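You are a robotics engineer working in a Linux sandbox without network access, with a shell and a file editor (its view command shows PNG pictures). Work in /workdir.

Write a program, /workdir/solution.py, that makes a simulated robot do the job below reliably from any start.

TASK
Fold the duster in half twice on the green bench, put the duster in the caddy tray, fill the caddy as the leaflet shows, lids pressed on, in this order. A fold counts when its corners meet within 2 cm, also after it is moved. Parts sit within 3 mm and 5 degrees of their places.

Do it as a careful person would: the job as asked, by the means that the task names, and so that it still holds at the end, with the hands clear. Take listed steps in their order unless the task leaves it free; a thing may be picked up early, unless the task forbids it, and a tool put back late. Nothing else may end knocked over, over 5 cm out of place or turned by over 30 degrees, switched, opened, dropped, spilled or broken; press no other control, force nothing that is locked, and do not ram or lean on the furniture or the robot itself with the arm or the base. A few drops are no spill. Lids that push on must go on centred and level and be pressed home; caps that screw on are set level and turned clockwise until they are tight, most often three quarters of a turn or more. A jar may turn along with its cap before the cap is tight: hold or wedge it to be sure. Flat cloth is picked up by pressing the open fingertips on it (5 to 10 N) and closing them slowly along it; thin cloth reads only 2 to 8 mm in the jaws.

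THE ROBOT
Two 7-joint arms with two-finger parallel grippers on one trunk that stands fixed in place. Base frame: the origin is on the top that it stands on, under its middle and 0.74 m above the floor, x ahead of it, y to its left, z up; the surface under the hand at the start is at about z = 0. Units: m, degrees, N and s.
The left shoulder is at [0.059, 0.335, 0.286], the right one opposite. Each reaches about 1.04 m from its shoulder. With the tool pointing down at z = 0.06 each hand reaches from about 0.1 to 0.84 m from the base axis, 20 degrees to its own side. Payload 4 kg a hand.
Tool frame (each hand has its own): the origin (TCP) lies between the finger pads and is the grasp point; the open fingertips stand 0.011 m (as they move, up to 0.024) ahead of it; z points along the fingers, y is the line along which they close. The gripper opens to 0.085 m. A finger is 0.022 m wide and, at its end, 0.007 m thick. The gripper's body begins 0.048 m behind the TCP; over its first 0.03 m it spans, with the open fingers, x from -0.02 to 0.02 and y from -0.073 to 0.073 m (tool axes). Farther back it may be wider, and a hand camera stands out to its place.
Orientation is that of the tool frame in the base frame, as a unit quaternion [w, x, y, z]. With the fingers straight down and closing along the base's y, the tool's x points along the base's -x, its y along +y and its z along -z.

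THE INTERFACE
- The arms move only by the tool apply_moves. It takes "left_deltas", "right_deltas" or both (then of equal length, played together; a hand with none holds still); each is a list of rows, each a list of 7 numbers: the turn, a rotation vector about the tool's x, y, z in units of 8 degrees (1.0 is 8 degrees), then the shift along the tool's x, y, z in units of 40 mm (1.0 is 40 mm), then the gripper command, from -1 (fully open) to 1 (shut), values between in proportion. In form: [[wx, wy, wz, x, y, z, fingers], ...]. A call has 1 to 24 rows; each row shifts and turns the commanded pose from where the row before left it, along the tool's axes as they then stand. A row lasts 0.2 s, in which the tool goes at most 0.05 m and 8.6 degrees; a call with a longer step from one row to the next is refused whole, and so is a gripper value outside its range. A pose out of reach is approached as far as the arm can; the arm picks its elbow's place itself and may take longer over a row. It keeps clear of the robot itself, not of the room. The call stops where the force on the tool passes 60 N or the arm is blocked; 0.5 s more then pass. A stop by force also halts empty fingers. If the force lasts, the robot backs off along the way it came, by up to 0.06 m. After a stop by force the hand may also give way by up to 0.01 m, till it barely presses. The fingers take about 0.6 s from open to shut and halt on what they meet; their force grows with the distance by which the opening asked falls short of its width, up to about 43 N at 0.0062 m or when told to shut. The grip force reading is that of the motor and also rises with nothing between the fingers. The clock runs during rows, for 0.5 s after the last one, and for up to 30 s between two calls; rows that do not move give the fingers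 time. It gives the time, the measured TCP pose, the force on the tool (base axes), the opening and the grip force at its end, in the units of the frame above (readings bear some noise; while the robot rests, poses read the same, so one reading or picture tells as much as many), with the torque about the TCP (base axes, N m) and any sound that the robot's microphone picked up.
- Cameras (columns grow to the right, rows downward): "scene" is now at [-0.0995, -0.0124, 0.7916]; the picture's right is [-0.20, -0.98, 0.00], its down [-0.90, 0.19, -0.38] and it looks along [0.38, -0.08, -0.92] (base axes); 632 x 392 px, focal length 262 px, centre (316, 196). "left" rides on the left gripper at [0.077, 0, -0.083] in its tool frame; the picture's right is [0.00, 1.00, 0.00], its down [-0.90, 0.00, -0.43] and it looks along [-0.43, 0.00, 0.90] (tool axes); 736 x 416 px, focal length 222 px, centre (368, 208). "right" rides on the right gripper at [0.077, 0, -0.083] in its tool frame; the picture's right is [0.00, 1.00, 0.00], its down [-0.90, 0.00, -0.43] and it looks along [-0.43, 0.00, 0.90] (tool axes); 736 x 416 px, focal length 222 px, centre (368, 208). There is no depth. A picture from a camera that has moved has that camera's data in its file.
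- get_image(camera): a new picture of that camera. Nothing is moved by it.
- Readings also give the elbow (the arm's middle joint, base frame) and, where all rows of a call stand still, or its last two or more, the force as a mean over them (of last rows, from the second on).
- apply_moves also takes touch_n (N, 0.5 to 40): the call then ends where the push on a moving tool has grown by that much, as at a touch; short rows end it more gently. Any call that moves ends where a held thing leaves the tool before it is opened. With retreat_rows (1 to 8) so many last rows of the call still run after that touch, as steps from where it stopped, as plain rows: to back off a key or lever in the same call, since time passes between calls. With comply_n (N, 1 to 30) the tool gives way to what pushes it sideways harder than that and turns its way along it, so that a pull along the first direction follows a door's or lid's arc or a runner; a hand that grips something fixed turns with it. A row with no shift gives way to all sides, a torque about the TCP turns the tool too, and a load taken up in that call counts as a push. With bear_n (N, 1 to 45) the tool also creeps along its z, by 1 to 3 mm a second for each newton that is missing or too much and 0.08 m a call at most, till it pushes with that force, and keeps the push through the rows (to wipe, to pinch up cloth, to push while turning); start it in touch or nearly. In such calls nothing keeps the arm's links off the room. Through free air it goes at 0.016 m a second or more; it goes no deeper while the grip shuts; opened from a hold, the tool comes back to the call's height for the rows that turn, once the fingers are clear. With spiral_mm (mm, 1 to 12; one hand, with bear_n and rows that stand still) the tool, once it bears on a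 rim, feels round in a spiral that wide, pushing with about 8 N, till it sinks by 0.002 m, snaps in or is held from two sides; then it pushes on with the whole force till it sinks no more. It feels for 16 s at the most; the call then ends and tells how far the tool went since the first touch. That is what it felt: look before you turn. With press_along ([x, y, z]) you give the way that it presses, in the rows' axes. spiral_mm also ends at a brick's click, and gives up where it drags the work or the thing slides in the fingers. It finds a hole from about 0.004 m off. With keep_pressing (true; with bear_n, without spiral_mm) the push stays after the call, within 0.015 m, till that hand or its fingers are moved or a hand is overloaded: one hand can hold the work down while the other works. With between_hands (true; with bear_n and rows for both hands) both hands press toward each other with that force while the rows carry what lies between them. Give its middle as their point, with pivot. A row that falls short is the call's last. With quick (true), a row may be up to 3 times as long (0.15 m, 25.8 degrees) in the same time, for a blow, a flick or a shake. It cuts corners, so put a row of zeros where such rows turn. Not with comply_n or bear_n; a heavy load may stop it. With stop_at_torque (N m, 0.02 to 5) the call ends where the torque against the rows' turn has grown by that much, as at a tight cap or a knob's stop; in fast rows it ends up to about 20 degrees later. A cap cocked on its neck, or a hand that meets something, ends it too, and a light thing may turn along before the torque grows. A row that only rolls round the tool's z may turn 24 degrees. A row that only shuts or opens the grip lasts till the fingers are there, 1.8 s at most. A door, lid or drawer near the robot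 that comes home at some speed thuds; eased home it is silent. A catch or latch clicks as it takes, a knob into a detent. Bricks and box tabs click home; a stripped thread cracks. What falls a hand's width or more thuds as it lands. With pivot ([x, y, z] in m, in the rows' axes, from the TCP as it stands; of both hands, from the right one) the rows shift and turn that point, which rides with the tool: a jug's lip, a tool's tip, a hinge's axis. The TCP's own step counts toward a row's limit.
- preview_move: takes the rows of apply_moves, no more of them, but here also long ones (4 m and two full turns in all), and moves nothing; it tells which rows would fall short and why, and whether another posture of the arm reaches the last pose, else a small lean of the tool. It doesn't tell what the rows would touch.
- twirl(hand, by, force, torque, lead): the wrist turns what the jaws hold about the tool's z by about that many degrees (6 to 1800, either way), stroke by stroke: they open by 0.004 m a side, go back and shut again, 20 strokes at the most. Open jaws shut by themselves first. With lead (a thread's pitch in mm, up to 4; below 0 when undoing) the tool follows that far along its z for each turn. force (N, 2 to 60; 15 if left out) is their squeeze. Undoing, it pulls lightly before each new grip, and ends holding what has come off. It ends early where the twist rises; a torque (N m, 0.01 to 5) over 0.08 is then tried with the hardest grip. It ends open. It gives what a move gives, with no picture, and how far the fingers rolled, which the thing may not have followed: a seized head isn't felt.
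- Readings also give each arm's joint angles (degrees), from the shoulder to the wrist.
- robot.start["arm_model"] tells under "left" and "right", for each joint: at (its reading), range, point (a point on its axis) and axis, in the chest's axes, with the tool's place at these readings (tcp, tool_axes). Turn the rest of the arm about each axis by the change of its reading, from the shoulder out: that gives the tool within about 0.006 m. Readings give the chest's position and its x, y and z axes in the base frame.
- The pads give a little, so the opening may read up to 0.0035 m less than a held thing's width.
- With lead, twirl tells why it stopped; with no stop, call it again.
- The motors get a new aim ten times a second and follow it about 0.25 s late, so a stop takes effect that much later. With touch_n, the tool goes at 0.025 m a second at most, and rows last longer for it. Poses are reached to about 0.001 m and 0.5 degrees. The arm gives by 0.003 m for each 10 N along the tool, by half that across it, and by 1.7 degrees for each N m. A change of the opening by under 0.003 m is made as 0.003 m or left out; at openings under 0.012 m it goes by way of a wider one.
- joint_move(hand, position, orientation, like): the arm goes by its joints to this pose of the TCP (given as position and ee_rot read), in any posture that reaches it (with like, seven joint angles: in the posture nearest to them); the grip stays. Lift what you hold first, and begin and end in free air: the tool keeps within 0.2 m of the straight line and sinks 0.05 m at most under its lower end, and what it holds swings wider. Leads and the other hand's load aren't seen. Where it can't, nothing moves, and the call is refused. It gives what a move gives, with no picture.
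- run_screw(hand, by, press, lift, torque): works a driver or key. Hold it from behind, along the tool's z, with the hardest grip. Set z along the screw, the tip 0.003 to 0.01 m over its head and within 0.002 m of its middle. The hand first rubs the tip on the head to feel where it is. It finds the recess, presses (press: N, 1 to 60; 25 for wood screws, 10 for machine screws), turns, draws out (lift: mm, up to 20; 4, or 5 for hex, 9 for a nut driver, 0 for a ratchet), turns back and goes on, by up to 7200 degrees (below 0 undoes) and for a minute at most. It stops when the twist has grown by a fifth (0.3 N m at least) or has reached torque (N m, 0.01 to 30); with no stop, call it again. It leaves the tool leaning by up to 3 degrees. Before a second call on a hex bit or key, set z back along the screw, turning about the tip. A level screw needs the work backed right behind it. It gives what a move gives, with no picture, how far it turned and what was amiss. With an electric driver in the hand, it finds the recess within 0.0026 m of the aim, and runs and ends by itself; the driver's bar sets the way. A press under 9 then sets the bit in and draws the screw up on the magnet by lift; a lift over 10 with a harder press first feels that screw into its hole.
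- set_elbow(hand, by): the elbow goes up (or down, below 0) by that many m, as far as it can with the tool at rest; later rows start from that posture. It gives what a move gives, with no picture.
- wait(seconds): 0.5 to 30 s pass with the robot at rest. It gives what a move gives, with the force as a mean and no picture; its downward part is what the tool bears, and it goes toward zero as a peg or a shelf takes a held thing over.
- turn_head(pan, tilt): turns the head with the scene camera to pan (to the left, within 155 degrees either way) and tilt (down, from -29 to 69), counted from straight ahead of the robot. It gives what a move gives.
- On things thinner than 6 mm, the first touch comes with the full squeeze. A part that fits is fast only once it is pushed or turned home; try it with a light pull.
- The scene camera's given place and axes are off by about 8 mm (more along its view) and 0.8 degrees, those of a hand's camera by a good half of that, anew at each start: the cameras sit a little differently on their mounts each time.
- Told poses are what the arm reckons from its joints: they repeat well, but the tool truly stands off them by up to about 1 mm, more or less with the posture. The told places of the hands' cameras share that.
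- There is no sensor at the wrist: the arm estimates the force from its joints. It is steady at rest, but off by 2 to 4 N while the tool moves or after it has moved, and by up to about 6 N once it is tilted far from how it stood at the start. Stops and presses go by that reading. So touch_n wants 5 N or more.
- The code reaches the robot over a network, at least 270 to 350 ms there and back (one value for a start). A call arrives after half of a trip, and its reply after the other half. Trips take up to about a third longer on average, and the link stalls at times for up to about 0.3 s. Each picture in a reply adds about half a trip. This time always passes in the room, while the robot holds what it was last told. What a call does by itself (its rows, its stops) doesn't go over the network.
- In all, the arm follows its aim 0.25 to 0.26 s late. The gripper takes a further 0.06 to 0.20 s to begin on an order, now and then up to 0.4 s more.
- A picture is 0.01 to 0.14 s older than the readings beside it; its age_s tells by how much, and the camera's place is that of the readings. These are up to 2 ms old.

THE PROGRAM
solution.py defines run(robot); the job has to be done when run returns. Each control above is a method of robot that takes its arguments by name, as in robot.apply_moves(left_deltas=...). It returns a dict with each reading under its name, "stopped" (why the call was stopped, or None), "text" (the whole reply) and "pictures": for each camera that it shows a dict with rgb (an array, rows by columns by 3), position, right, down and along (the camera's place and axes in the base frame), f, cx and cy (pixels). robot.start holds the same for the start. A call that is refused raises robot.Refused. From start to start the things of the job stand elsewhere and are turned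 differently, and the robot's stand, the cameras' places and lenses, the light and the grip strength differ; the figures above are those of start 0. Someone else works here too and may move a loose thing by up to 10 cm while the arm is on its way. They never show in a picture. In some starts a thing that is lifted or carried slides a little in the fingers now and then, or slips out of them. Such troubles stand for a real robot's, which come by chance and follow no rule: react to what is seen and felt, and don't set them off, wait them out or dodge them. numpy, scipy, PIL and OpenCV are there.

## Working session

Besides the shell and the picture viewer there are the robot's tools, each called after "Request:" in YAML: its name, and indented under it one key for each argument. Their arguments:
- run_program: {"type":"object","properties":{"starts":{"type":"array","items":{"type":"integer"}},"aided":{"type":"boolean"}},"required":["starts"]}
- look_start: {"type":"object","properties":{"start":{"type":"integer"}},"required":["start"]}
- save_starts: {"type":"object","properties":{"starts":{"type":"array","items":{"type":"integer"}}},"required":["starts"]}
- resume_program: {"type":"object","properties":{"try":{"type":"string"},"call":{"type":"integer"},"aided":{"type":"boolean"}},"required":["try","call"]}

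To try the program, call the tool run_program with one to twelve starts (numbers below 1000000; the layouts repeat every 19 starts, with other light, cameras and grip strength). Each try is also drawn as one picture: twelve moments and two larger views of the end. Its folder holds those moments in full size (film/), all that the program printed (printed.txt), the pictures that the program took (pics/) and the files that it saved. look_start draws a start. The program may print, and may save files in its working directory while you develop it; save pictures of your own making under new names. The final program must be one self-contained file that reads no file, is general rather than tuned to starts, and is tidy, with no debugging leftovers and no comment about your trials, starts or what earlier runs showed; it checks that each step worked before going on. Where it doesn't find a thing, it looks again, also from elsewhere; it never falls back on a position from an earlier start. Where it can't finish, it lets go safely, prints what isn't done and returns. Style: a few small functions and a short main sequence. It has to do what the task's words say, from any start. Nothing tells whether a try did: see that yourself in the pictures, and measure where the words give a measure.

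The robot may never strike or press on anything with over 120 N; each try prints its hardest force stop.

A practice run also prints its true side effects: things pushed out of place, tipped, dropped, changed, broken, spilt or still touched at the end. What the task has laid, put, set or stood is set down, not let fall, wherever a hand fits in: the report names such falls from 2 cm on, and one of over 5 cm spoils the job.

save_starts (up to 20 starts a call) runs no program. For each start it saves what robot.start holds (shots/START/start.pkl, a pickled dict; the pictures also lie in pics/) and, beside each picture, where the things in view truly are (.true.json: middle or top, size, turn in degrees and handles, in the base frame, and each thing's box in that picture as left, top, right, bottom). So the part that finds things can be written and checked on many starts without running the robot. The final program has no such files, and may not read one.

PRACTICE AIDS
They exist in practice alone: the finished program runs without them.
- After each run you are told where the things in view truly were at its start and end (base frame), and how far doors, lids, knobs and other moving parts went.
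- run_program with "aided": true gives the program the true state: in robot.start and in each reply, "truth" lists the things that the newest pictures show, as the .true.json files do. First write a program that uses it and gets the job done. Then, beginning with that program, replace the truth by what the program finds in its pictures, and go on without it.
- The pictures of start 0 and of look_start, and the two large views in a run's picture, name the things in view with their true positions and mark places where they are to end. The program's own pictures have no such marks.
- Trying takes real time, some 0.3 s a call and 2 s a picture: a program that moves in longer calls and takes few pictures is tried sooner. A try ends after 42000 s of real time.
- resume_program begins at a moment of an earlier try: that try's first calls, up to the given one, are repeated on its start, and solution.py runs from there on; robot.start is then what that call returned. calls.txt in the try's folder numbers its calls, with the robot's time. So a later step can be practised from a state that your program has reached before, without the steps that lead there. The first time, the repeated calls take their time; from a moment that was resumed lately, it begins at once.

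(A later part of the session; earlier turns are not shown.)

Request:
run_program:
  starts: [228,229,230,231,234,235,238,240,242,244,245,246]
  aided: true

```text
start 228: the program ran to its end; ended at 302 s after 137 calls; force stops 0; side effects: none; picture: runs/097_start228/film.png
truly, at the start (base frame, m): duster middle [0.365, 0.42, 0.017], its own corners [[0.29, 0.347, 0.012], [0.268, 0.432, 0.014], [0.429, 0.43, 0.001], [0.409, 0.327, 0.001]], 25% lying open; green bench top [0.375, -0.085, 0.0], turned 90.0 degrees; caddy tray top [0.415, -0.028, 0.018], turned 90.0 degrees; small oil bottle middle [0.147, -0.386, 0.015], turned -90.0 degrees; small cleaner bottle middle [0.269, -0.431, 0.015], turned 180.0 degrees; small cream bottle middle [0.278, -0.203, 0.053], turned 119.0 degrees; polish tin middle [0.195, 0.052, 0.022], turned -177.0 degrees; polish tin middle [0.272, -0.048, 0.026], turned 83.0 degrees; shine brush middle [0.187, -0.301, 0.023], turned 127.0 degrees; polish knob middle [0.357, -0.447, 0.014], turned -37.0 degrees; polish lid middle [0.466, -0.357, 0.017], turned 21.0 degrees; polish lid middle [0.201, -0.122, 0.016], turned -10.0 degrees; care caddy middle [0.415, -0.107, 0.026], turned -90.0 degrees; caddy board middle [0.365, -0.155, 0.006], turned -90.0 degrees; caddy leaflet middle [0.664, -0.065, 0.133], turned -93.0 degrees
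truly, at the end (base frame, m): duster middle [0.342, 0.215, 0.004], its own corners [[0.274, 0.292, 0.005], [0.282, 0.287, 0.001], [0.272, 0.285, 0.002], [0.271, 0.286, 0.004]], 27% lying open; green bench top [0.375, -0.085, 0.0], turned 90.0 degrees; caddy tray top [0.415, -0.028, 0.018], turned 90.0 degrees; small oil bottle middle [0.147, -0.386, 0.015], turned -90.0 degrees; small cleaner bottle middle [0.269, -0.431, 0.015], turned 180.0 degrees; small cream bottle middle [0.278, -0.203, 0.053], turned 119.0 degrees; polish tin middle [0.195, 0.052, 0.022], turned -177.0 degrees; polish tin middle [0.272, -0.048, 0.026], turned 83.0 degrees; shine brush middle [0.187, -0.301, 0.023], turned 127.0 degrees; polish knob middle [0.357, -0.447, 0.014], turned -37.0 degrees; polish lid middle [0.466, -0.357, 0.017], turned 21.0 degrees; polish lid middle [0.201, -0.122, 0.016], turned -10.0 degrees; care caddy middle [0.415, -0.107, 0.026], turned -90.0 degrees; caddy board middle [0.365, -0.155, 0.006], turned -90.0 degrees; caddy leaflet middle [0.664, -0.065, 0.133], turned -93.0 degrees
truly, parts that move: brown mailer right inner wall turns from 90 (shut) to 0 (open) degrees: 0 at the start, 0 to 0 on the way, 0 at the end; brown mailer right wall top turns from 90 (shut) to 0 (open) degrees: 0 at the start, 0 to 0 on the way, 0 at the end; brown mailer right lid wing turns from 90 (shut) to 0 (open) degrees: 0 at the start, 0 to 0 on the way, 0 at the end

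start 229: the program ran to its end; ended at 537 s after 262 calls; force stops 0; side effects: none; picture: runs/097_start229/film.png
truly, at the start (base frame, m): duster middle [0.391, 0.361, 0.022], its own corners [[0.322, 0.299, 0.005], [0.308, 0.387, 0.001], [0.439, 0.337, 0.025], [0.438, 0.268, 0.001]], 20% lying open; green bench top [0.325, -0.135, 0.0], turned 90.0 degrees; caddy tray top [0.365, -0.078, 0.018], turned 90.0 degrees; small oil bottle middle [0.414, -0.489, 0.015], turned 2.0 degrees; small cleaner bottle middle [0.264, -0.383, 0.053], turned -104.0 degrees; small cream bottle middle [0.31, -0.395, 0.053], turned -90.0 degrees; polish tin middle [0.184, 0.043, 0.021], turned -31.0 degrees; polish tin middle [0.175, -0.051, 0.026], turned -46.0 degrees; shine brush middle [0.185, -0.407, 0.028], turned -102.0 degrees; polish knob middle [0.26, -0.432, 0.035], turned 76.0 degrees; polish lid middle [0.192, -0.315, 0.017], turned -172.0 degrees; polish lid middle [0.178, -0.169, 0.017], turned -65.0 degrees; caddy leaflet middle [0.593, -0.259, 0.133], turned -90.0 degrees; care caddy middle [0.365, -0.157, 0.026], turned -90.0 degrees; caddy board middle [0.315, -0.205, 0.006], turned -90.0 degrees
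truly, at the end (base frame, m): duster middle [0.317, 0.163, 0.004], its own corners [[0.248, 0.239, 0.009], [0.264, 0.236, 0.001], [0.243, 0.231, 0.004], [0.244, 0.234, 0.009]], 27% lying open; green bench top [0.325, -0.135, 0.0], turned 90.0 degrees; caddy tray top [0.365, -0.078, 0.018], turned 90.0 degrees; small oil bottle middle [0.414, -0.489, 0.015], turned 2.0 degrees; small cleaner bottle middle [0.264, -0.383, 0.053], turned -104.0 degrees; small cream bottle middle [0.31, -0.395, 0.053], turned -90.0 degrees; polish tin middle [0.184, 0.043, 0.021], turned -31.0 degrees; polish tin middle [0.175, -0.051, 0.026], turned -46.0 degrees; shine brush middle [0.185, -0.407, 0.028], turned -102.0 degrees; polish knob middle [0.26, -0.432, 0.035], turned 76.0 degrees; polish lid middle [0.192, -0.315, 0.017], turned -172.0 degrees; polish lid middle [0.178, -0.169, 0.017], turned -65.0 degrees; care caddy middle [0.365, -0.157, 0.026], turned -90.0 degrees; caddy board middle [0.315, -0.205, 0.006], turned -90.0 degrees; caddy leaflet middle [0.593, -0.259, 0.133], turned -90.0 degrees
truly, parts that move: brown mailer right lid wing turns from 90 (shut) to 0 (open) degrees: 0 at the start, 0 to 0 on the way, 0 at the end; brown mailer right inner wall turns from 90 (shut) to 0 (open) degrees: 0 at the start, 0 to 0 on the way, 0 at the end; brown mailer right outer wall turns from 90 (shut) to 0 (open) degrees: -0 at the start, -0 to -0 on the way, -0 at the end; brown mailer right wall top turns from 90 (shut) to 0 (open) degrees: 0 at the start, 0 to 0 on the way, 0 at the end
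duster: the duster is not in the fingers; trying again

start 230: the program ran to its end; ended at 340 s after 170 calls; force stops 0; side effects: none; picture: runs/097_start230/film.png
truly, at the start (base frame, m): duster middle [0.385, 0.302, 0.017], its own corners [[0.294, 0.245, 0.001], [0.292, 0.323, 0.018], [0.478, 0.327, 0.001], [0.452, 0.223, 0.001]], 25% lying open; green bench top [0.375, -0.185, 0.0], turned 90.0 degrees; caddy tray top [0.415, -0.128, 0.018], turned 90.0 degrees; small oil bottle middle [0.335, -0.545, 0.015], turned -1.0 degrees; small cleaner bottle middle [0.305, -0.423, 0.053], turned 77.0 degrees; small cream bottle middle [0.383, -0.432, 0.053], turned -52.0 degrees; polish tin middle [0.213, -0.021, 0.026], turned -177.0 degrees; polish tin middle [0.192, -0.111, 0.021], turned 115.0 degrees; shine brush middle [0.234, -0.507, 0.023], turned 149.0 degrees; polish knob middle [0.413, -0.547, 0.014], turned -157.0 degrees; polish lid middle [0.26, -0.311, 0.017], turned -22.0 degrees; polish lid middle [0.225, -0.192, 0.017], turned -95.0 degrees; care caddy middle [0.415, -0.207, 0.026], turned -90.0 degrees; caddy board middle [0.365, -0.255, 0.006], turned -90.0 degrees; caddy leaflet middle [0.648, -0.245, 0.133], turned -89.0 degrees
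truly, at the end (base frame, m): duster middle [0.343, 0.114, 0.004], its own corners [[0.272, 0.19, 0.005], [0.282, 0.185, 0.001], [0.272, 0.184, 0.002], [0.272, 0.185, 0.003]], 26% lying open; green bench top [0.375, -0.185, 0.0], turned 90.0 degrees; caddy tray top [0.415, -0.128, 0.018], turned 90.0 degrees; small oil bottle middle [0.335, -0.545, 0.015], turned -1.0 degrees; small cleaner bottle middle [0.305, -0.423, 0.053], turned 77.0 degrees; small cream bottle middle [0.383, -0.432, 0.053], turned -52.0 degrees; polish tin middle [0.213, -0.021, 0.026], turned -177.0 degrees; polish tin middle [0.192, -0.111, 0.021], turned 115.0 degrees; shine brush middle [0.234, -0.507, 0.023], turned 149.0 degrees; polish knob middle [0.413, -0.547, 0.014], turned -157.0 degrees; polish lid middle [0.26, -0.311, 0.017], turned -22.0 degrees; polish lid middle [0.225, -0.192, 0.017], turned -95.0 degrees; care caddy middle [0.415, -0.207, 0.026], turned -90.0 degrees; caddy board middle [0.365, -0.255, 0.006], turned -90.0 degrees; caddy leaflet middle [0.648, -0.245, 0.133], turned -89.0 degrees
truly, parts that move: brown mailer right inner wall turns from 90 (shut) to 0 (open) degrees: 0 at the start, 0 to 0 on the way, 0 at the end; brown mailer right wall top turns from 90 (shut) to 0 (open) degrees: 0 at the start, 0 to 0 on the way, 0 at the end; brown mailer right front ear turns from 90 (shut) to 0 (open) degrees: -0 at the start, -0 to -0 on the way, -0 at the end

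start 231: the program ran to its end; ended at 433 s after 201 calls; force stops 0; side effects: none; picture: runs/097_start231/film.png
truly, at the start (base frame, m): duster middle [0.337, 0.361, 0.019], its own corners [[0.265, 0.293, 0.001], [0.25, 0.381, 0.011], [0.421, 0.374, 0.001], [0.403, 0.288, 0.001]], 23% lying open; green bench top [0.325, -0.135, 0.0], turned 90.0 degrees; caddy tray top [0.365, -0.078, 0.018], turned 90.0 degrees; small oil bottle middle [0.47, -0.489, 0.015], turned 2.0 degrees; small cleaner bottle middle [0.212, -0.481, 0.015], turned 0.0 degrees; small cream bottle middle [0.443, -0.368, 0.053], turned 72.0 degrees; polish tin middle [0.2, -0.01, 0.026], turned -90.0 degrees; polish tin middle [0.171, -0.096, 0.026], turned 12.0 degrees; shine brush middle [0.178, -0.351, 0.028], turned -77.0 degrees; polish knob middle [0.381, -0.396, 0.035], turned -117.0 degrees; polish lid middle [0.2, -0.267, 0.017], turned 90.0 degrees; polish lid middle [0.166, -0.17, 0.017], turned 173.0 degrees; care caddy middle [0.365, -0.157, 0.026], turned -90.0 degrees; caddy board middle [0.315, -0.205, 0.006], turned -90.0 degrees; caddy leaflet middle [0.616, -0.127, 0.133], turned -89.0 degrees
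truly, at the end (base frame, m): duster middle [0.32, 0.166, 0.005], its own corners [[0.252, 0.243, 0.005], [0.276, 0.248, 0.001], [0.25, 0.238, 0.001], [0.248, 0.232, 0.003]], 27% lying open; green bench top [0.325, -0.135, 0.0], turned 90.0 degrees; caddy tray top [0.365, -0.078, 0.018], turned 90.0 degrees; small oil bottle middle [0.47, -0.489, 0.015], turned 2.0 degrees; small cleaner bottle middle [0.212, -0.481, 0.015], turned 0.0 degrees; small cream bottle middle [0.443, -0.368, 0.053], turned 72.0 degrees; polish tin middle [0.2, -0.01, 0.026], turned -90.0 degrees; polish tin middle [0.171, -0.096, 0.026], turned 12.0 degrees; shine brush middle [0.178, -0.351, 0.028], turned -77.0 degrees; polish knob middle [0.381, -0.396, 0.035], turned -117.0 degrees; polish lid middle [0.2, -0.267, 0.017], turned 90.0 degrees; polish lid middle [0.166, -0.17, 0.017], turned 173.0 degrees; care caddy middle [0.365, -0.157, 0.026], turned -90.0 degrees; caddy board middle [0.315, -0.205, 0.006], turned -90.0 degrees; caddy leaflet middle [0.616, -0.127, 0.133], turned -89.0 degrees
truly, parts that move: brown mailer right lid wing turns from 90 (shut) to 0 (open) degrees: 0 at the start, 0 to 0 on the way, 0 at the end; brown mailer right inner wall turns from 90 (shut) to 0 (open) degrees: 0 at the start, 0 to 0 on the way, 0 at the end; brown mailer right outer wall turns from 90 (shut) to 0 (open) degrees: -0 at the start, -0 to -0 on the way, -0 at the end; brown mailer right wall top turns from 90 (shut) to 0 (open) degrees: 0 at the start, 0 to 0 on the way, 0 at the end

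start 234: the program ran to its end; ended at 381 s after 193 calls; force stops 0; side effects: none; picture: runs/097_start234/film.png
truly, at the start (base frame, m): duster middle [0.351, 0.312, 0.018], its own corners [[0.27, 0.253, 0.003], [0.262, 0.338, 0.017], [0.457, 0.339, 0.001], [0.426, 0.237, 0.001]], 25% lying open; green bench top [0.375, -0.185, 0.0], turned 90.0 degrees; caddy tray top [0.415, -0.128, 0.018], turned 90.0 degrees; small oil bottle middle [0.218, -0.531, 0.015], turned 0.0 degrees; small cleaner bottle middle [0.213, -0.439, 0.053], turned -131.0 degrees; small cream bottle middle [0.378, -0.417, 0.053], turned -77.0 degrees; polish tin middle [0.216, -0.031, 0.026], turned -171.0 degrees; polish tin middle [0.275, -0.105, 0.026], turned -167.0 degrees; shine brush middle [0.443, -0.52, 0.014], turned 6.0 degrees; polish knob middle [0.312, -0.48, 0.035], turned 154.0 degrees; polish lid middle [0.24, -0.338, 0.017], turned 67.0 degrees; polish lid middle [0.2, -0.24, 0.015], turned 103.0 degrees; care caddy middle [0.415, -0.207, 0.026], turned -90.0 degrees; caddy board middle [0.365, -0.255, 0.006], turned -90.0 degrees; caddy leaflet middle [0.652, -0.183, 0.133], turned -89.0 degrees
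truly, at the end (base frame, m): duster middle [0.345, 0.116, 0.004], its own corners [[0.272, 0.188, 0.005], [0.296, 0.195, 0.001], [0.272, 0.186, 0.001], [0.271, 0.183, 0.002]], 27% lying open; green bench top [0.375, -0.185, 0.0], turned 90.0 degrees; caddy tray top [0.415, -0.128, 0.018], turned 90.0 degrees; small oil bottle middle [0.218, -0.531, 0.015], turned 0.0 degrees; small cleaner bottle middle [0.213, -0.439, 0.053], turned -131.0 degrees; small cream bottle middle [0.378, -0.417, 0.053], turned -77.0 degrees; polish tin middle [0.216, -0.031, 0.026], turned -171.0 degrees; polish tin middle [0.275, -0.105, 0.026], turned -167.0 degrees; shine brush middle [0.443, -0.52, 0.014], turned 6.0 degrees; polish knob middle [0.312, -0.48, 0.035], turned 154.0 degrees; polish lid middle [0.24, -0.338, 0.017], turned 67.0 degrees; polish lid middle [0.2, -0.24, 0.015], turned 103.0 degrees; care caddy middle [0.415, -0.207, 0.026], turned -90.0 degrees; caddy board middle [0.365, -0.255, 0.006], turned -90.0 degrees; caddy leaflet middle [0.652, -0.183, 0.133], turned -89.0 degrees
truly, parts that move: brown mailer right lid wing turns from 90 (shut) to 0 (open) degrees: 0 at the start, 0 to 0 on the way, 0 at the end; brown mailer right inner wall turns from 90 (shut) to 0 (open) degrees: 0 at the start, 0 to 0 on the way, 0 at the end; brown mailer right wall top turns from 90 (shut) to 0 (open) degrees: 0 at the start, 0 to 0 on the way, 0 at the end

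start 235: the program ran to its end; ended at 347 s after 173 calls; force stops 0; side effects: none; picture: runs/097_start235/film.png
truly, at the start (base frame, m): duster middle [0.412, 0.358, 0.016], its own corners [[0.336, 0.304, 0.001], [0.322, 0.392, 0.011], [0.485, 0.348, 0.001], [0.445, 0.264, 0.001]], 25% lying open; green bench top [0.375, -0.085, 0.0], turned 90.0 degrees; caddy tray top [0.415, -0.028, 0.018], turned 90.0 degrees; small oil bottle middle [0.386, -0.407, 0.041], turned -50.0 degrees; small cleaner bottle middle [0.522, -0.345, 0.053], turned -94.0 degrees; small cream bottle middle [0.328, -0.431, 0.015], turned 0.0 degrees; polish tin middle [0.231, 0.093, 0.021], turned -31.0 degrees; polish tin middle [0.213, -0.015, 0.026], turned -40.0 degrees; shine brush middle [0.209, -0.311, 0.028], turned 47.0 degrees; polish knob middle [0.218, -0.386, 0.035], turned -31.0 degrees; polish lid middle [0.25, -0.217, 0.017], turned 90.0 degrees; polish lid middle [0.25, -0.131, 0.017], turned 90.0 degrees; care caddy middle [0.415, -0.107, 0.026], turned -90.0 degrees; caddy board middle [0.365, -0.155, 0.006], turned -90.0 degrees; caddy leaflet middle [0.648, -0.082, 0.133], turned -92.0 degrees
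truly, at the end (base frame, m): duster middle [0.342, 0.213, 0.004], its own corners [[0.271, 0.286, 0.005], [0.284, 0.287, 0.001], [0.273, 0.287, 0.002], [0.271, 0.282, 0.003]], 27% lying open; green bench top [0.375, -0.085, 0.0], turned 90.0 degrees; caddy tray top [0.415, -0.028, 0.018], turned 90.0 degrees; small oil bottle middle [0.386, -0.407, 0.041], turned -50.0 degrees; small cleaner bottle middle [0.522, -0.345, 0.053], turned -94.0 degrees; small cream bottle middle [0.328, -0.431, 0.015], turned 0.0 degrees; polish tin middle [0.231, 0.093, 0.021], turned -31.0 degrees; polish tin middle [0.213, -0.015, 0.026], turned -40.0 degrees; shine brush middle [0.209, -0.311, 0.028], turned 47.0 degrees; polish knob middle [0.218, -0.386, 0.035], turned -31.0 degrees; polish lid middle [0.25, -0.217, 0.017], turned 90.0 degrees; polish lid middle [0.25, -0.131, 0.017], turned 90.0 degrees; care caddy middle [0.415, -0.107, 0.026], turned -90.0 degrees; caddy board middle [0.365, -0.155, 0.006], turned -90.0 degrees; caddy leaflet middle [0.648, -0.082, 0.133], turned -92.0 degrees
truly, parts that move: brown mailer right inner wall turns from 90 (shut) to 0 (open) degrees: 0 at the start, 0 to 0 on the way, 0 at the end; brown mailer right lid wing turns from 90 (shut) to 0 (open) degrees: 0 at the start, 0 to 0 on the way, 0 at the end; brown mailer right wall top turns from 90 (shut) to 0 (open) degrees: 0 at the start, 0 to 0 on the way, 0 at the end

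start 238: the program ran to its end; ended at 276 s after 136 calls; force stops 0; side effects: none; picture: runs/097_start238/film.png
truly, at the start (base frame, m): duster middle [0.441, 0.405, 0.019], its own corners [[0.345, 0.358, 0.005], [0.352, 0.431, 0.021], [0.513, 0.407, 0.001], [0.47, 0.313, 0.001]], 22% lying open; green bench top [0.375, -0.085, 0.0], turned 90.0 degrees; caddy tray top [0.415, -0.028, 0.018], turned 90.0 degrees; small oil bottle middle [0.475, -0.448, 0.015], turned -1.0 degrees; small cleaner bottle middle [0.471, -0.32, 0.053], turned -169.0 degrees; small cream bottle middle [0.401, -0.351, 0.053], turned 106.0 degrees; polish tin middle [0.228, 0.046, 0.026], turned 33.0 degrees; polish tin middle [0.195, -0.053, 0.022], turned -79.0 degrees; shine brush middle [0.222, -0.296, 0.028], turned 14.0 degrees; polish knob middle [0.265, -0.365, 0.035], turned 45.0 degrees; polish lid middle [0.199, -0.215, 0.015], turned -52.0 degrees; polish lid middle [0.208, -0.129, 0.017], turned -83.0 degrees; care caddy middle [0.415, -0.107, 0.026], turned -90.0 degrees; caddy board middle [0.365, -0.155, 0.006], turned -90.0 degrees; caddy leaflet middle [0.66, -0.137, 0.133], turned -85.0 degrees
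truly, at the end (base frame, m): duster middle [0.34, 0.214, 0.004], its own corners [[0.271, 0.289, 0.006], [0.28, 0.285, 0.001], [0.272, 0.285, 0.003], [0.272, 0.286, 0.004]], 26% lying open; green bench top [0.375, -0.085, 0.0], turned 90.0 degrees; caddy tray top [0.415, -0.028, 0.018], turned 90.0 degrees; small oil bottle middle [0.475, -0.448, 0.015], turned -1.0 degrees; small cleaner bottle middle [0.471, -0.32, 0.053], turned -169.0 degrees; small cream bottle middle [0.401, -0.351, 0.053], turned 106.0 degrees; polish tin middle [0.228, 0.046, 0.026], turned 33.0 degrees; polish tin middle [0.195, -0.053, 0.022], turned -79.0 degrees; shine brush middle [0.222, -0.296, 0.028], turned 14.0 degrees; polish knob middle [0.265, -0.365, 0.035], turned 45.0 degrees; polish lid middle [0.199, -0.215, 0.015], turned -52.0 degrees; polish lid middle [0.208, -0.129, 0.017], turned -83.0 degrees; care caddy middle [0.415, -0.107, 0.026], turned -90.0 degrees; caddy board middle [0.365, -0.155, 0.006], turned -90.0 degrees; caddy leaflet middle [0.66, -0.137, 0.133], turned -85.0 degrees
truly, parts that move: brown mailer right inner wall turns from 90 (shut) to 0 (open) degrees: 0 at the start, 0 to 0 on the way, 0 at the end; brown mailer right wall top turns from 90 (shut) to 0 (open) degrees: 0 at the start, 0 to 0 on the way, 0 at the end; brown mailer right lid wing turns from 90 (shut) to 0 (open) degrees: 0 at the start, 0 to 0 on the way, 0 at the end

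start 240: the program ran to its end; ended at 790 s after 389 calls; force stops 0; side effects: none; picture: runs/097_start240/film.png
truly, at the start (base frame, m): duster middle [0.398, 0.289, 0.018], its own corners [[0.33, 0.22, 0.01], [0.308, 0.315, 0.005], [0.453, 0.268, 0.025], [0.455, 0.212, 0.001]], 21% lying open; green bench top [0.375, -0.185, 0.0], turned 90.0 degrees; caddy tray top [0.415, -0.128, 0.018], turned 90.0 degrees; small cleaner bottle middle [0.499, -0.549, 0.015], turned -180.0 degrees; small cream bottle middle [0.346, -0.538, 0.015], turned 178.0 degrees; polish tin middle [0.25, -0.06, 0.026], turned -90.0 degrees; polish tin middle [0.25, -0.145, 0.026], turned -90.0 degrees; shine brush middle [0.237, -0.427, 0.028], turned -90.0 degrees; polish knob middle [0.409, -0.53, 0.014], turned 6.0 degrees; polish lid middle [0.218, -0.314, 0.017], turned 170.0 degrees; polish lid middle [0.219, -0.219, 0.017], turned 100.0 degrees; caddy board middle [0.365, -0.255, 0.006], turned -90.0 degrees; care caddy middle [0.415, -0.207, 0.026], turned -90.0 degrees; caddy leaflet middle [0.649, -0.196, 0.133], turned -88.0 degrees
truly, at the end (base frame, m): duster middle [0.473, 0.221, 0.002], its own corners [[0.663, 0.135, 0.001], [0.555, 0.41, 0.002], [0.28, 0.303, 0.006], [0.391, 0.054, 0.03]], 99% lying open; green bench top [0.375, -0.185, 0.0], turned 90.0 degrees; caddy tray top [0.415, -0.128, 0.018], turned 90.0 degrees; small oil bottle middle [0.221, -0.546, 0.015], turned 180.0 degrees; small cleaner bottle middle [0.499, -0.549, 0.015], turned -180.0 degrees; small cream bottle middle [0.346, -0.538, 0.015], turned 178.0 degrees; polish tin middle [0.25, -0.06, 0.026], turned -90.0 degrees; polish tin middle [0.25, -0.145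, 0.026], turned -90.0 degrees; shine brush middle [0.237, -0.427, 0.028], turned -90.0 degrees; polish knob middle [0.409, -0.53, 0.014], turned 6.0 degrees; polish lid middle [0.218, -0.314, 0.017], turned 170.0 degrees; polish lid middle [0.219, -0.219, 0.017], turned 100.0 degrees; care caddy middle [0.415, -0.207, 0.026], turned -90.0 degrees; caddy board middle [0.365, -0.255, 0.006], turned -90.0 degrees; caddy leaflet middle [0.649, -0.196, 0.133], turned -88.0 degrees; leather coin purse middle [0.405, 0.496, 0.008], turned -4.0 degrees
truly, parts that move: brown mailer right inner wall turns from 90 (shut) to 0 (open) degrees: 0 at the start, 0 to 0 on the way, 0 at the end; brown mailer right outer wall turns from 90 (shut) to 0 (open) degrees: -0 at the start, -0 to -0 on the way, -0 at the end; brown mailer right wall top turns from 90 (shut) to 0 (open) degrees: 0 at the start, 0 to 0 on the way, 0 at the end

start 242: the program ran to its end; ended at 367 s after 175 calls; force stops 0; side effects: none; picture: runs/097_start242/film.png
truly, at the start (base frame, m): duster middle [0.422, 0.319, 0.019], its own corners [[0.34, 0.262, 0.001], [0.331, 0.354, 0.009], [0.495, 0.312, 0.001], [0.468, 0.227, 0.001]], 25% lying open; green bench top [0.375, -0.185, 0.0], turned 90.0 degrees; caddy tray top [0.415, -0.128, 0.018], turned 90.0 degrees; small oil bottle middle [0.413, -0.546, 0.015], turned 0.0 degrees; small cleaner bottle middle [0.236, -0.42, 0.053], turned -17.0 degrees; small cream bottle middle [0.351, -0.425, 0.053], turned -45.0 degrees; polish tin middle [0.24, -0.041, 0.026], turned 76.0 degrees; polish tin middle [0.248, -0.127, 0.026], turned 31.0 degrees; shine brush middle [0.191, -0.473, 0.024], turned -3.0 degrees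; polish knob middle [0.283, -0.546, 0.014], turned 8.0 degrees; polish lid middle [0.217, -0.323, 0.017], turned 165.0 degrees; polish lid middle [0.261, -0.221, 0.017], turned 140.0 degrees; caddy leaflet middle [0.671, -0.16, 0.133], turned -92.0 degrees; care caddy middle [0.415, -0.207, 0.026], turned -90.0 degrees; caddy board middle [0.365, -0.255, 0.006], turned -90.0 degrees
truly, at the end (base frame, m): duster middle [0.344, 0.114, 0.004], its own corners [[0.274, 0.19, 0.005], [0.285, 0.182, 0.001], [0.273, 0.184, 0.002], [0.271, 0.185, 0.004]], 27% lying open; green bench top [0.375, -0.185, 0.0], turned 90.0 degrees; caddy tray top [0.415, -0.128, 0.018], turned 90.0 degrees; small oil bottle middle [0.413, -0.546, 0.015], turned 0.0 degrees; small cleaner bottle middle [0.236, -0.42, 0.053], turned -17.0 degrees; small cream bottle middle [0.351, -0.425, 0.053], turned -45.0 degrees; polish tin middle [0.24, -0.041, 0.026], turned 76.0 degrees; polish tin middle [0.248, -0.127, 0.026], turned 31.0 degrees; shine brush middle [0.191, -0.473, 0.024], turned -3.0 degrees; polish knob middle [0.283, -0.546, 0.014], turned 8.0 degrees; polish lid middle [0.217, -0.323, 0.017], turned 165.0 degrees; polish lid middle [0.261, -0.221, 0.017], turned 140.0 degrees; care caddy middle [0.415, -0.207, 0.026], turned -90.0 degrees; caddy board middle [0.365, -0.255, 0.006], turned -90.0 degrees; caddy leaflet middle [0.671, -0.16, 0.133], turned -92.0 degrees
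truly, parts that move: brown mailer right inner wall turns from 90 (shut) to 0 (open) degrees: 0 at the start, 0 to 0 on the way, 0 at the end; brown mailer right outer wall turns from 90 (shut) to 0 (open) degrees: -0 at the start, -0 to -0 on the way, -0 at the end; brown mailer right wall top turns from 90 (shut) to 0 (open) degrees: 0 at the start, 0 to 0 on the way, 0 at the end

start 244: the program ran to its end; ended at 563 s after 257 calls; force stops 0; side effects: none; picture: runs/097_start244/film.png
truly, at the start (base frame, m): duster middle [0.372, 0.397, 0.021], its own corners [[0.32, 0.367, 0.001], [0.292, 0.436, 0.003], [0.402, 0.368, 0.029], [0.413, 0.305, 0.001]], 20% lying open; green bench top [0.375, -0.085, 0.0], turned 90.0 degrees; caddy tray top [0.415, -0.028, 0.018], turned 90.0 degrees; small oil bottle middle [0.309, -0.325, 0.053], turned 101.0 degrees; small cleaner bottle middle [0.486, -0.442, 0.015], turned -179.0 degrees; small cream bottle middle [0.36, -0.345, 0.053], turned -90.0 degrees; polish tin middle [0.196, 0.053, 0.023], turned 125.0 degrees; polish tin middle [0.25, -0.045, 0.026], turned -90.0 degrees; shine brush middle [0.206, -0.399, 0.025], turned 26.0 degrees; polish knob middle [0.363, -0.438, 0.014], turned -10.0 degrees; polish lid middle [0.25, -0.217, 0.017], turned 90.0 degrees; polish lid middle [0.226, -0.139, 0.017], turned -116.0 degrees; care caddy middle [0.415, -0.107, 0.026], turned -90.0 degrees; caddy leaflet middle [0.663, -0.095, 0.133], turned -87.0 degrees; caddy board middle [0.365, -0.155, 0.006], turned -90.0 degrees
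truly, at the end (base frame, m): duster middle [0.342, 0.214, 0.004], its own corners [[0.272, 0.288, 0.004], [0.288, 0.291, 0.001], [0.272, 0.284, 0.001], [0.271, 0.285, 0.003]], 27% lying open; green bench top [0.375, -0.085, 0.0], turned 90.0 degrees; caddy tray top [0.415, -0.028, 0.018], turned 90.0 degrees; small oil bottle middle [0.309, -0.325, 0.053], turned 101.0 degrees; small cleaner bottle middle [0.486, -0.442, 0.015], turned -179.0 degrees; small cream bottle middle [0.36, -0.345, 0.053], turned -90.0 degrees; polish tin middle [0.196, 0.053, 0.023], turned 125.0 degrees; polish tin middle [0.25, -0.045, 0.026], turned -90.0 degrees; shine brush middle [0.206, -0.399, 0.025], turned 26.0 degrees; polish knob middle [0.363, -0.438, 0.014], turned -10.0 degrees; polish lid middle [0.25, -0.217, 0.017], turned 90.0 degrees; polish lid middle [0.226, -0.139, 0.017], turned -116.0 degrees; care caddy middle [0.415, -0.107, 0.026], turned -90.0 degrees; caddy board middle [0.365, -0.155, 0.006], turned -90.0 degrees; caddy leaflet middle [0.663, -0.095, 0.133], turned -87.0 degrees
truly, parts that move: brown mailer right inner wall turns from 90 (shut) to 0 (open) degrees: 0 at the start, 0 to 0 on the way, 0 at the end; brown mailer right wall top turns from 90 (shut) to 0 (open) degrees: 0 at the start, 0 to 0 on the way, 0 at the end; brown mailer right outer wall turns from 90 (shut) to 0 (open) degrees: -0 at the start, -0 to -0 on the way, -0 at the end; brown mailer right front ear turns from 90 (shut) to 0 (open) degrees: -0 at the start, -0 to -0 on the way, -0 at the end

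start 245: the program ran to its end; ended at 405 s after 188 calls; force stops 0; side effects: none; picture: runs/097_start245/film.png
truly, at the start (base frame, m): duster middle [0.287, 0.331, 0.019], its own corners [[0.209, 0.269, 0.007], [0.201, 0.356, 0.014], [0.368, 0.34, 0.001], [0.315, 0.235, 0.001]], 22% lying open; green bench top [0.325, -0.135, 0.0], turned 90.0 degrees; caddy tray top [0.365, -0.078, 0.018], turned 90.0 degrees; small oil bottle middle [0.415, -0.406, 0.053], turned -74.0 degrees; small cleaner bottle middle [0.536, -0.395, 0.015], turned -93.0 degrees; small cream bottle middle [0.281, -0.487, 0.015], turned -6.0 degrees; polish tin middle [0.149, 0.041, 0.022], turned -87.0 degrees; polish tin middle [0.157, -0.11, 0.026], turned 176.0 degrees; shine brush middle [0.206, -0.333, 0.028], turned 171.0 degrees; polish knob middle [0.235, -0.421, 0.035], turned -57.0 degrees; polish lid middle [0.2, -0.267, 0.017], turned 90.0 degrees; polish lid middle [0.2, -0.181, 0.017], turned 90.0 degrees; care caddy middle [0.365, -0.157, 0.026], turned -90.0 degrees; caddy board middle [0.315, -0.205, 0.006], turned -90.0 degrees; caddy leaflet middle [0.612, -0.114, 0.133], turned -85.0 degrees
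truly, at the end (base frame, m): duster middle [0.318, 0.164, 0.004], its own corners [[0.249, 0.239, 0.005], [0.26, 0.236, 0.001], [0.248, 0.235, 0.002], [0.247, 0.237, 0.004]], 27% lying open; green bench top [0.325, -0.135, 0.0], turned 90.0 degrees; caddy tray top [0.365, -0.078, 0.018], turned 90.0 degrees; small oil bottle middle [0.415, -0.406, 0.053], turned -74.0 degrees; small cleaner bottle middle [0.536, -0.395, 0.015], turned -93.0 degrees; small cream bottle middle [0.281, -0.487, 0.015], turned -6.0 degrees; polish tin middle [0.149, 0.041, 0.022], turned -87.0 degrees; polish tin middle [0.157, -0.11, 0.026], turned 176.0 degrees; shine brush middle [0.206, -0.333, 0.028], turned 171.0 degrees; polish knob middle [0.235, -0.421, 0.035], turned -57.0 degrees; polish lid middle [0.2, -0.267, 0.017], turned 90.0 degrees; polish lid middle [0.2, -0.181, 0.017], turned 90.0 degrees; care caddy middle [0.365, -0.157, 0.026], turned -90.0 degrees; caddy board middle [0.315, -0.205, 0.006], turned -90.0 degrees; caddy leaflet middle [0.612, -0.114, 0.133], turned -85.0 degrees
truly, parts that move: brown mailer right inner wall turns from 90 (shut) to 0 (open) degrees: 0 at the start, 0 to 0 on the way, 0 at the end; brown mailer right wall top turns from 90 (shut) to 0 (open) degrees: 0 at the start, 0 to 0 on the way, 0 at the end; brown mailer right outer wall turns from 90 (shut) to 0 (open) degrees: -0 at the start, -0 to -0 on the way, -0 at the end

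start 246: the program ran to its end; ended at 494 s after 232 calls; force stops 0; side effects: none; picture: runs/097_start246/film.png
truly, at the start (base frame, m): duster middle [0.341, 0.354, 0.02], its own corners [[0.29, 0.325, 0.001], [0.259, 0.388, 0.008], [0.353, 0.327, 0.05], [0.395, 0.26, 0.001]], 20% lying open; green bench top [0.375, -0.135, 0.0], turned 90.0 degrees; caddy tray top [0.415, -0.078, 0.018], turned 90.0 degrees; small oil bottle middle [0.391, -0.481, 0.015], turned 0.0 degrees; small cleaner bottle middle [0.509, -0.429, 0.053], turned -2.0 degrees; small cream bottle middle [0.413, -0.37, 0.053], turned 23.0 degrees; polish tin middle [0.219, -0.016, 0.026], turned 172.0 degrees; polish tin middle [0.211, -0.095, 0.026], turned 57.0 degrees; shine brush middle [0.2, -0.347, 0.027], turned -177.0 degrees; polish knob middle [0.297, -0.395, 0.035], turned -90.0 degrees; polish lid middle [0.25, -0.267, 0.017], turned 90.0 degrees; polish lid middle [0.207, -0.188, 0.017], turned 166.0 degrees; care caddy middle [0.415, -0.157, 0.026], turned -90.0 degrees; caddy board middle [0.365, -0.205, 0.006], turned -90.0 degrees; caddy leaflet middle [0.671, -0.203, 0.133], turned -87.0 degrees
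truly, at the end (base frame, m): duster middle [0.342, 0.162, 0.004], its own corners [[0.276, 0.238, 0.005], [0.285, 0.232, 0.001], [0.268, 0.23, 0.002], [0.267, 0.228, 0.003]], 26% lying open; green bench top [0.375, -0.135, 0.0], turned 90.0 degrees; caddy tray top [0.415, -0.078, 0.018], turned 90.0 degrees; small oil bottle middle [0.391, -0.481, 0.015], turned 0.0 degrees; small cleaner bottle middle [0.509, -0.429, 0.053], turned -2.0 degrees; small cream bottle middle [0.413, -0.37, 0.053], turned 23.0 degrees; polish tin middle [0.219, -0.016, 0.026], turned 172.0 degrees; polish tin middle [0.211, -0.095, 0.026], turned 57.0 degrees; shine brush middle [0.2, -0.347, 0.027], turned -177.0 degrees; polish knob middle [0.297, -0.395, 0.035], turned -90.0 degrees; polish lid middle [0.25, -0.267, 0.017], turned 90.0 degrees; polish lid middle [0.207, -0.188, 0.017], turned 166.0 degrees; care caddy middle [0.415, -0.157, 0.026], turned -90.0 degrees; caddy board middle [0.365, -0.205, 0.006], turned -90.0 degrees; caddy leaflet middle [0.671, -0.203, 0.133], turned -87.0 degrees
truly, parts that move: brown mailer right inner wall turns from 90 (shut) to 0 (open) degrees: 0 at the start, 0 to 0 on the way, 0 at the end; brown mailer right wall top turns from 90 (shut) to 0 (open) degrees: 0 at the start, 0 to 0 on the way, 0 at the end; brown mailer right front ear turns from 90 (shut) to 0 (open) degrees: -0 at the start, -0 to -0 on the way, -0 at the end
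```

```bash
cd /workdir; python3 dev/seq.py 097; python3 dev/t_shear.py 097
```

```text
228 29:.25 d 50:.57 d 65:.98hhhh d 80:1.0hhhh 103:L2g[5,6] sk2.1 G[39,126,130,57] 137:L4g11
229 31:.2 P[0] !duster is not in 54:.2 P[23] 74:.32 d 94:.6 d 113:.88h-h- d 128:.9hh- T19x[20] 147:.9hh- d 166:.97hh- d 181:.96hhh- d 196:1.0hhhh 228:L2g[8,5] sk2.7 G[39,116,130,49] 262:L4g22
230 32:.25 d 52:.58 d 67:.97hhhh d 84:.99hhhh d 98:1.0hhhh d 112:1.0hhhh 136:L2g[3,5] sk0.6 G[39,127,128,50] 170:L4g12
231 33:.23 d 54:.54 d 69:.79 d 84:.96hhhh d 102:.99hhhh d 118:.98hhhh d 134:.99hhhh 166:L2g[10,9] sk3.7 G[39,114,129,40] 201:L4g32
234 31:.25 d 52:.55 d 67:.85hhhh d 83:.99hhhh d 102:1.0hhhh d 118:.99hhhh d 134:1.0hhhh 159:L2g[9,7] sk3.0 G[39,116,129,47] 193:L4g28
235 29:.25 d 49:.53 d 64:.83hh-hh d 79:.98hhhh d 98:1.0hhhh d 115:1.0hhhh 139:L2g[4,7] sk0.9 G[39,125,129,45] 173:L4g14
238 28:.22 d 49:.53 d 64:.96hh-h d 79:.99hhhh 102:L2g[3,5] sk0.5 G[39,128,128,43] 136:L4g11
240 34:.21 P[16] 55:.4 d 70:.5 d 85:.49 s18-[52,20] 112:.8 d 128:.88hh- d 143:.89hh- T27[64] 163:.84hh- d 177:.85-hh d 191:.87-hhh d 206:.84-hhh d 221:.88-hhh SF-[24,20] 244:.84-hh- d 259:.85-hh- s17-[24,20] 294:.8 d 312:.91hhh d 327:.91hhh d 345:.99hhh d 360:.99hhh T15x[20] 380:.95-hhh d
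242 32:.25 d 53:.54 d 68:.98hhhh d 85:.98hhhh d 100:1.0hhhh d 117:1.0hhhh 141:L2g[5,6] sk2.7 G[39,126,130,48] 175:L4g15
244 31:.2 P[15] 52:.54 d 68:.69 d 84:.88hh-- d 99:.89hh- T28[72] 119:.84hhh- d 135:.88hhh- d 150:.89hhh- d 165:.91hhh- T30[69] 185:.88hhhh d 200:1.0hhhh 223:L2g[13,7] sk3.6 G[39,116,131,57] 257:L4g18
245 34:.22 d 56:.54 d 71:.78 d 90:.76 d 105:.94hhh d 120:.99hhhh 151:L2g[1,4] sk0.1 G[39,125,128,31] 188:L4g13
246 29:.2 P[21] 51:.44 d 67:.6 d 82:.61 s15-[21,49] 111:.71 d 126:.96hh d 141:.98hh T27[24] 160:.97hhh d 174:1.0hhhh 198:L2g[7,6] sk1.5 G[39,127,129,56] 232:L4g19
097/228 d3 d0 420/406 d1 420/412 | shear 8 skew 5.0 across [1 3]
097/229 d0 d2 T d0 422/334 d2 422/337 d3 422/412 | shear 11 skew 5.0 across [ 2 -1]
097/230 420/404 d1 d1 d2 423/407 d1 422/413 d3 422/415 | shear 8 skew 3.5 across [3 1]
097/231 419/398 d1 421/410 d3 d0 422/408 d3 d2 423/408 | shear 15 skew 8.5 across [3 4]
097/234 422/403 d1 422/412 d3 d0 422/409 d3 d2 422/409 | shear 12 skew 7.1 across [2 3]
097/235 d3 d0 d2 420/404 d1 421/412 d3 d0 422/410 | shear 11 skew 5.0 across [2 2]
097/238 d3 d0 394/406 d1 414/414 | shear 1 skew 2.5 across [4 0]
097/242 421/404 d1 d1 d2 423/403 d1 424/411 d3 423/413 | shear 10 skew 5.0 across [2 2]
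097/244 d3 T d3 d0 d2 d0 T d1 421/412 | shear 8 skew 7.5 across [ 1 10]
097/245 d3 d0 d3 d1 327/416 d0 418/415 | shear 4 skew 0.0 across [ 4 -1]
097/246 s d3 411/387 d2 415/379 T 416/397 d1 416/411 | shear 5 skew 1.4 across [ 6 -1]
0.8223230934450385 [0.52603787 0.15511635]
```

```bash
cd /workdir && cat > dev/exp35.py <<'EOF'
def D(rig,tag):
    rig.robot.get_image(camera='left'); C,t=tc(rig); log('   #',tag,mm(norm(C[:2]-C[2:])),mm(norm(C-np.roll(C,1,0))),'tips',mm(norm(np.subtract(*tips_of(rig)))),rig.force('left'),rig.force('right'))
def square_up(rig, view, pulls):
    ends = min(view.quad[[[1, 3], [2, 0]]], key=lambda pair: norm(pair[0] - pair[1]))
    way = unit(ends[0] - ends[1])
    holds = holding(rig, [abreast(view.middle + (0.01 + pull / 2) * way, 0.001, (0.35 + pull) * way, False) for pull in (0, *pulls)])
    come_down(rig, view, holds[0], holds[1:], 0)
    for end in holds[1:]:
        rig.play(dict.fromkeys(HANDS, [[0] * 6 + [1]] * 6), bear_n=8)
        rig.glide({h: [end[h]] for h in HANDS}, 0.02, bear_n=8); D(rig,'pulled')
        rig.glide({h: [shifted(rig.tool(h), 0.008 * Z)] for h in HANDS}, 0.05); D(rig,'free')
    rig.glide({h: [shifted(rig.tool(h), 0.07 * Z)] for h in HANDS}, 0.08)
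    return view.middle
@guarded
def run(robot):
    src,*a=open('/workdir/dev/queue.txt').read().split(); rig,m=resumed(robot,src)
    view=overview(rig,m); vnote(rig,view)
    view=overview(rig,square_up(rig,view,[float(x)/1000 for x in a])); vnote(rig,view)
    view=overview(rig,fold_once(rig,view)); vnote(rig,view)
    def take_both_layers(*a): raise SystemExit
    globals()['come_down']=take_both_layers
    fold_again(rig,view)
EOF
bash dev/build.sh dev/notes.py dev/exp_res.py dev/exp35.py; echo "097_start234 6 10 14 18 22" > dev/queue.txt; grep -h "VIEW 83" runs/097_start234/log.txt | cut -c1-200
```

```text
DUPLICATES ['run']
[  294] VIEW 83 t 169 L None [499,435] [284,288,293,290] bl [3,3,4,1] w 2 hem 4 open 0.99 D422/403 q21 a0.983 off [2,5,6,4] z[1,1,1,4] hhhh
```

Request:
resume_program:
  try: "097_start234"
  call: 83
  aided: true

```text
start 234: the program ran to its end; ended at 180 s after 10 calls; force stops 0; side effects: none; picture: runs/098_start234/film.png
truly, at the start (base frame, m): duster middle [0.351, 0.312, 0.018], its own corners [[0.27, 0.253, 0.003], [0.262, 0.338, 0.017], [0.457, 0.339, 0.001], [0.426, 0.237, 0.001]], 25% lying open; green bench top [0.375, -0.185, 0.0], turned 90.0 degrees; caddy tray top [0.415, -0.128, 0.018], turned 90.0 degrees; small oil bottle middle [0.218, -0.531, 0.015], turned 0.0 degrees; small cleaner bottle middle [0.213, -0.439, 0.053], turned -131.0 degrees; small cream bottle middle [0.378, -0.417, 0.053], turned -77.0 degrees; polish tin middle [0.216, -0.031, 0.026], turned -171.0 degrees; polish tin middle [0.275, -0.105, 0.026], turned -167.0 degrees; shine brush middle [0.443, -0.52, 0.014], turned 6.0 degrees; polish knob middle [0.312, -0.48, 0.035], turned 154.0 degrees; polish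 lid middle [0.24, -0.338, 0.017], turned 67.0 degrees; polish lid middle [0.2, -0.24, 0.015], turned 103.0 degrees; care caddy middle [0.415, -0.207, 0.026], turned -90.0 degrees; caddy board middle [0.365, -0.255, 0.006], turned -90.0 degrees; caddy leaflet middle [0.652, -0.183, 0.133], turned -89.0 degrees
truly, at the end (base frame, m): duster middle [0.498, 0.23, 0.001], its own corners [[0.335, 0.097, 0.001], [0.374, 0.385, 0.001], [0.663, 0.363, 0.001], [0.626, 0.071, 0.004]], 99% lying open; green bench top [0.375, -0.185, 0.0], turned 90.0 degrees; caddy tray top [0.415, -0.128, 0.018], turned 90.0 degrees; small cleaner bottle middle [0.213, -0.439, 0.053], turned -131.0 degrees; small cream bottle middle [0.378, -0.417, 0.053], turned -77.0 degrees; polish tin middle [0.216, -0.031, 0.026], turned -171.0 degrees; polish tin middle [0.275, -0.105, 0.026], turned -167.0 degrees; shine brush middle [0.443, -0.52, 0.014], turned 6.0 degrees; polish knob middle [0.312, -0.48, 0.035], turned 154.0 degrees; polish lid middle [0.24, -0.338, 0.017], turned 67.0 degrees; polish lid middle [0.2, -0.24, 0.015], turned 103.0 degrees; care caddy middle [0.415, -0.207, 0.026], turned -90.0 degrees; caddy board middle [0.365, -0.255, 0.006], turned -90.0 degrees; caddy leaflet middle [0.652, -0.183, 0.133], turned -89.0 degrees; leather coin purse middle [0.405, 0.496, 0.008], turned -4.0 degrees; balm tin middle [0.275, 0.496, 0.008], turned -85.0 degrees
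```

```bash
cd /workdir; grep -hE "VIEW|#|CRASH|ACT|drag|TROU|Room" runs/098_start234/log.txt | sed 's/^\[ *[0-9]*\]//' | cut -c1-200
```

```text
 VIEW 9 t 177 L None [499,436] [285,287,293,290] bl [3,3,4,1] w 2 hem 4 open 0.99 D422/403 q22 a0.982 off [1,6,6,4] z[1,1,1,4] hhhh
 CRASH Traceback (most recent call last):
    raise NoRoom("the arms cannot work together there")
<run_path>.NoRoom: the arms cannot work together there
```

```bash
cd /workdir && sed -n '/^class Room/,/^def /p' src/20_arm.py | head -50; grep -n "def downward" -A6 src/*.py | cut -d- -f3- | head -8; cat > dev/t_sq.py <<'EOF'
import sys,time; sys.path.insert(0,'/workdir/dev')
from views import *
r,L=opened('runs/097_start234'); rig=r.rig; rig.opening=dict.fromkeys(HANDS,0)
for c in ((.415,-.107),(.365,-.157),(.415,-.207)):
  rig.room=Room(pose((*c,0)),pose((*c,0)),(.03-.225,.03+.225))
  for mx,my,b in ((.5,.435,129),(.375,.43,135),(.43,.45,135),(.43,.42,45)):
    m=beside(rig,mx,my); way=heading(b); res=[]
    for yl,yr in ((b+180,b+180),(225,135),(225,180),(225,225),(135,135)):
        try:
            H=holding(rig,[{'left':(m+(.185+p)*way+.001*Z,yl,0,0),'right':(m-.165*way+.001*Z,yr,0,0)} for p in (0,.015)])
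            ok=rig.paired_postures({h:[shifted(H[0][h],.05*Z),H[0][h],H[1][h]] for h in HANDS}) is not None
            res.append(('ok' if ok else 'np')+str([round(angle_between(H[0][h][:3,2],-Z)) for h in HANDS]))
        except NoRoom: res.append('room')
    print(c,mx,my,b,*res,flush=True)
EOF
timeout 500 python3 dev/t_sq.py
```

```text
class Room:
    """The furniture, which stands in a fixed way round the board, and the caddy on that board."""
    board: np.ndarray
    caddy: np.ndarray
    leaflet: tuple = (-0.33, 0.28)    # from where to where along the bench the leaflet may stand

    def distance(self, points):
        p, c = points - self.board[:3, 3], (points - self.caddy[:3, 3]) @ self.caddy[:3, :3]
        boxes = [(p, (0.028, -0.6, 0.66), (0.4, 0.49, 2)),                                                       # wall shelves
                 (p, (0.12, 0.42, 0.60), (0.4, 0.47, 2)), (p, (0.12, -0.44, 0.60), (0.4, -0.39, 2)),             # their brackets
                 (p, (0.14, 0.77, -1), (0.4, 1.3, 0.27)), (p, (-0.2, 0.66, -1), (0.07, 0.75, 0.02)),             # the next table's things
                 (p, (-0.21, -0.283, -1), (0.11, 0.187, 0.012)), (c, (-0.098, -0.18, -1), (0.098, 0.0, 0.028)),  # board, deck
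                 (c, (-0.098, -0.022, -1), (0.098, -0.016, 0.04)), (c, (-0.098, 0.174, -1), (0.098, 0.18, 0.04)),    # tray walls
                 (c, (-0.098, -0.022, -1), (-0.092, 0.18, 0.04)), (c, (0.092, -0.022, -1), (0.098, 0.18, 0.04)),
                 (p, (-1, -1, 0.3), (0.4, -0.56, 2)),                                                            # room for the elbow
                 (points, (-0.2, -0.045, -1), (0.05, 0.045, 1))]                                                 # the head's post
        leaflet = np.maximum(box_distance(p, (0.127, self.leaflet[0], -1), (0.4, self.leaflet[1], 0.27)),
                             (p - [0.127, 0, 0]) @ unit([-0.265, 0, 0.145]))
        return np.min([box_distance(*box) for box in boxes] + [leaflet, 0.377 - p[..., 0], p[..., 1] + 0.577, p[..., 2]], axis=0)


def ball_gap(centres, radii, others, other_radii):
src/10_geom.py:93:def downward(yaw=0.0, lean=0.0, roll=0.0):
    """Tool axes with the fingers down. The camera looks towards `yaw`; `lean` tips the fingers that way too."""
    return Rotation.from_euler("ZXY", [yaw, roll, -lean], degrees=True).as_matrix() * [-1, 1, -1]


def spaced(frames, speed, spin, ease=True):
    """Cut a path of poses per hand into rows of 0.2 s that all hands play together."""
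(0.415, -0.107) 0.5 0.435 129 ok[0, 20] np[0, 41] np[0, 40] np[0, 30] np[0, 41]
(0.415, -0.107) 0.375 0.43 135 ok[16, 1] ok[16, 1] ok[16, 1] ok[16, 1] ok[16, 1]
(0.415, -0.107) 0.43 0.45 135 ok[6, 10] ok[6, 19] ok[6, 10] ok[6, 10] ok[6, 19]
(0.415, -0.107) 0.43 0.42 45 ok[0, 0] ok[0, 0] ok[0, 0] ok[0, 0] ok[0, 0]
(0.365, -0.157) 0.5 0.435 129 ok[0, 18] np[0, 51] np[0, 33] ok[0, 20] np[5, 51]
(0.365, -0.157) 0.375 0.43 135 ok[21, 0] np[21, 18] np[21, 0] np[21, 5] ok[21, 18]
(0.365, -0.157) 0.43 0.45 135 ok[10, 3] np[10, 25] ok[10, 7] ok[10, 3] np[10, 25]
(0.365, -0.157) 0.43 0.42 45 ok[0, 0] ok[0, 0] ok[0, 0] ok[0, 0] ok[0, 0]
(0.415, -0.207) 0.5 0.435 129 ok[0, 4] np[0, 36] np[0, 24] ok[0, 12] np[0, 36]
(0.415, -0.207) 0.375 0.43 135 np[24, 0] np[24, 0] np[24, 0] np[24, 0] np[24, 0]
(0.415, -0.207) 0.43 0.45 135 ok[13, 0] ok[13, 16] ok[13, 0] ok[13, 0] ok[13, 16]
(0.415, -0.207) 0.43 0.42 45 ok[0, 0] ok[0, 0] ok[0, 0] ok[0, 0] ok[0, 0]
```

```bash
cd /workdir && python3 - <<'EOF'
import sys; sys.path.insert(0,'dev')
from ed import *
sub('dev/exp35.py','(0.01 + pull / 2) * way, 0.001, (0.35 + pull)','(0.02 + pull / 2) * way, 0.001, (0.29 + pull)')
EOF
bash dev/build.sh dev/notes.py dev/exp_res.py dev/exp35.py
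```

```text
DUPLICATES ['run']
```

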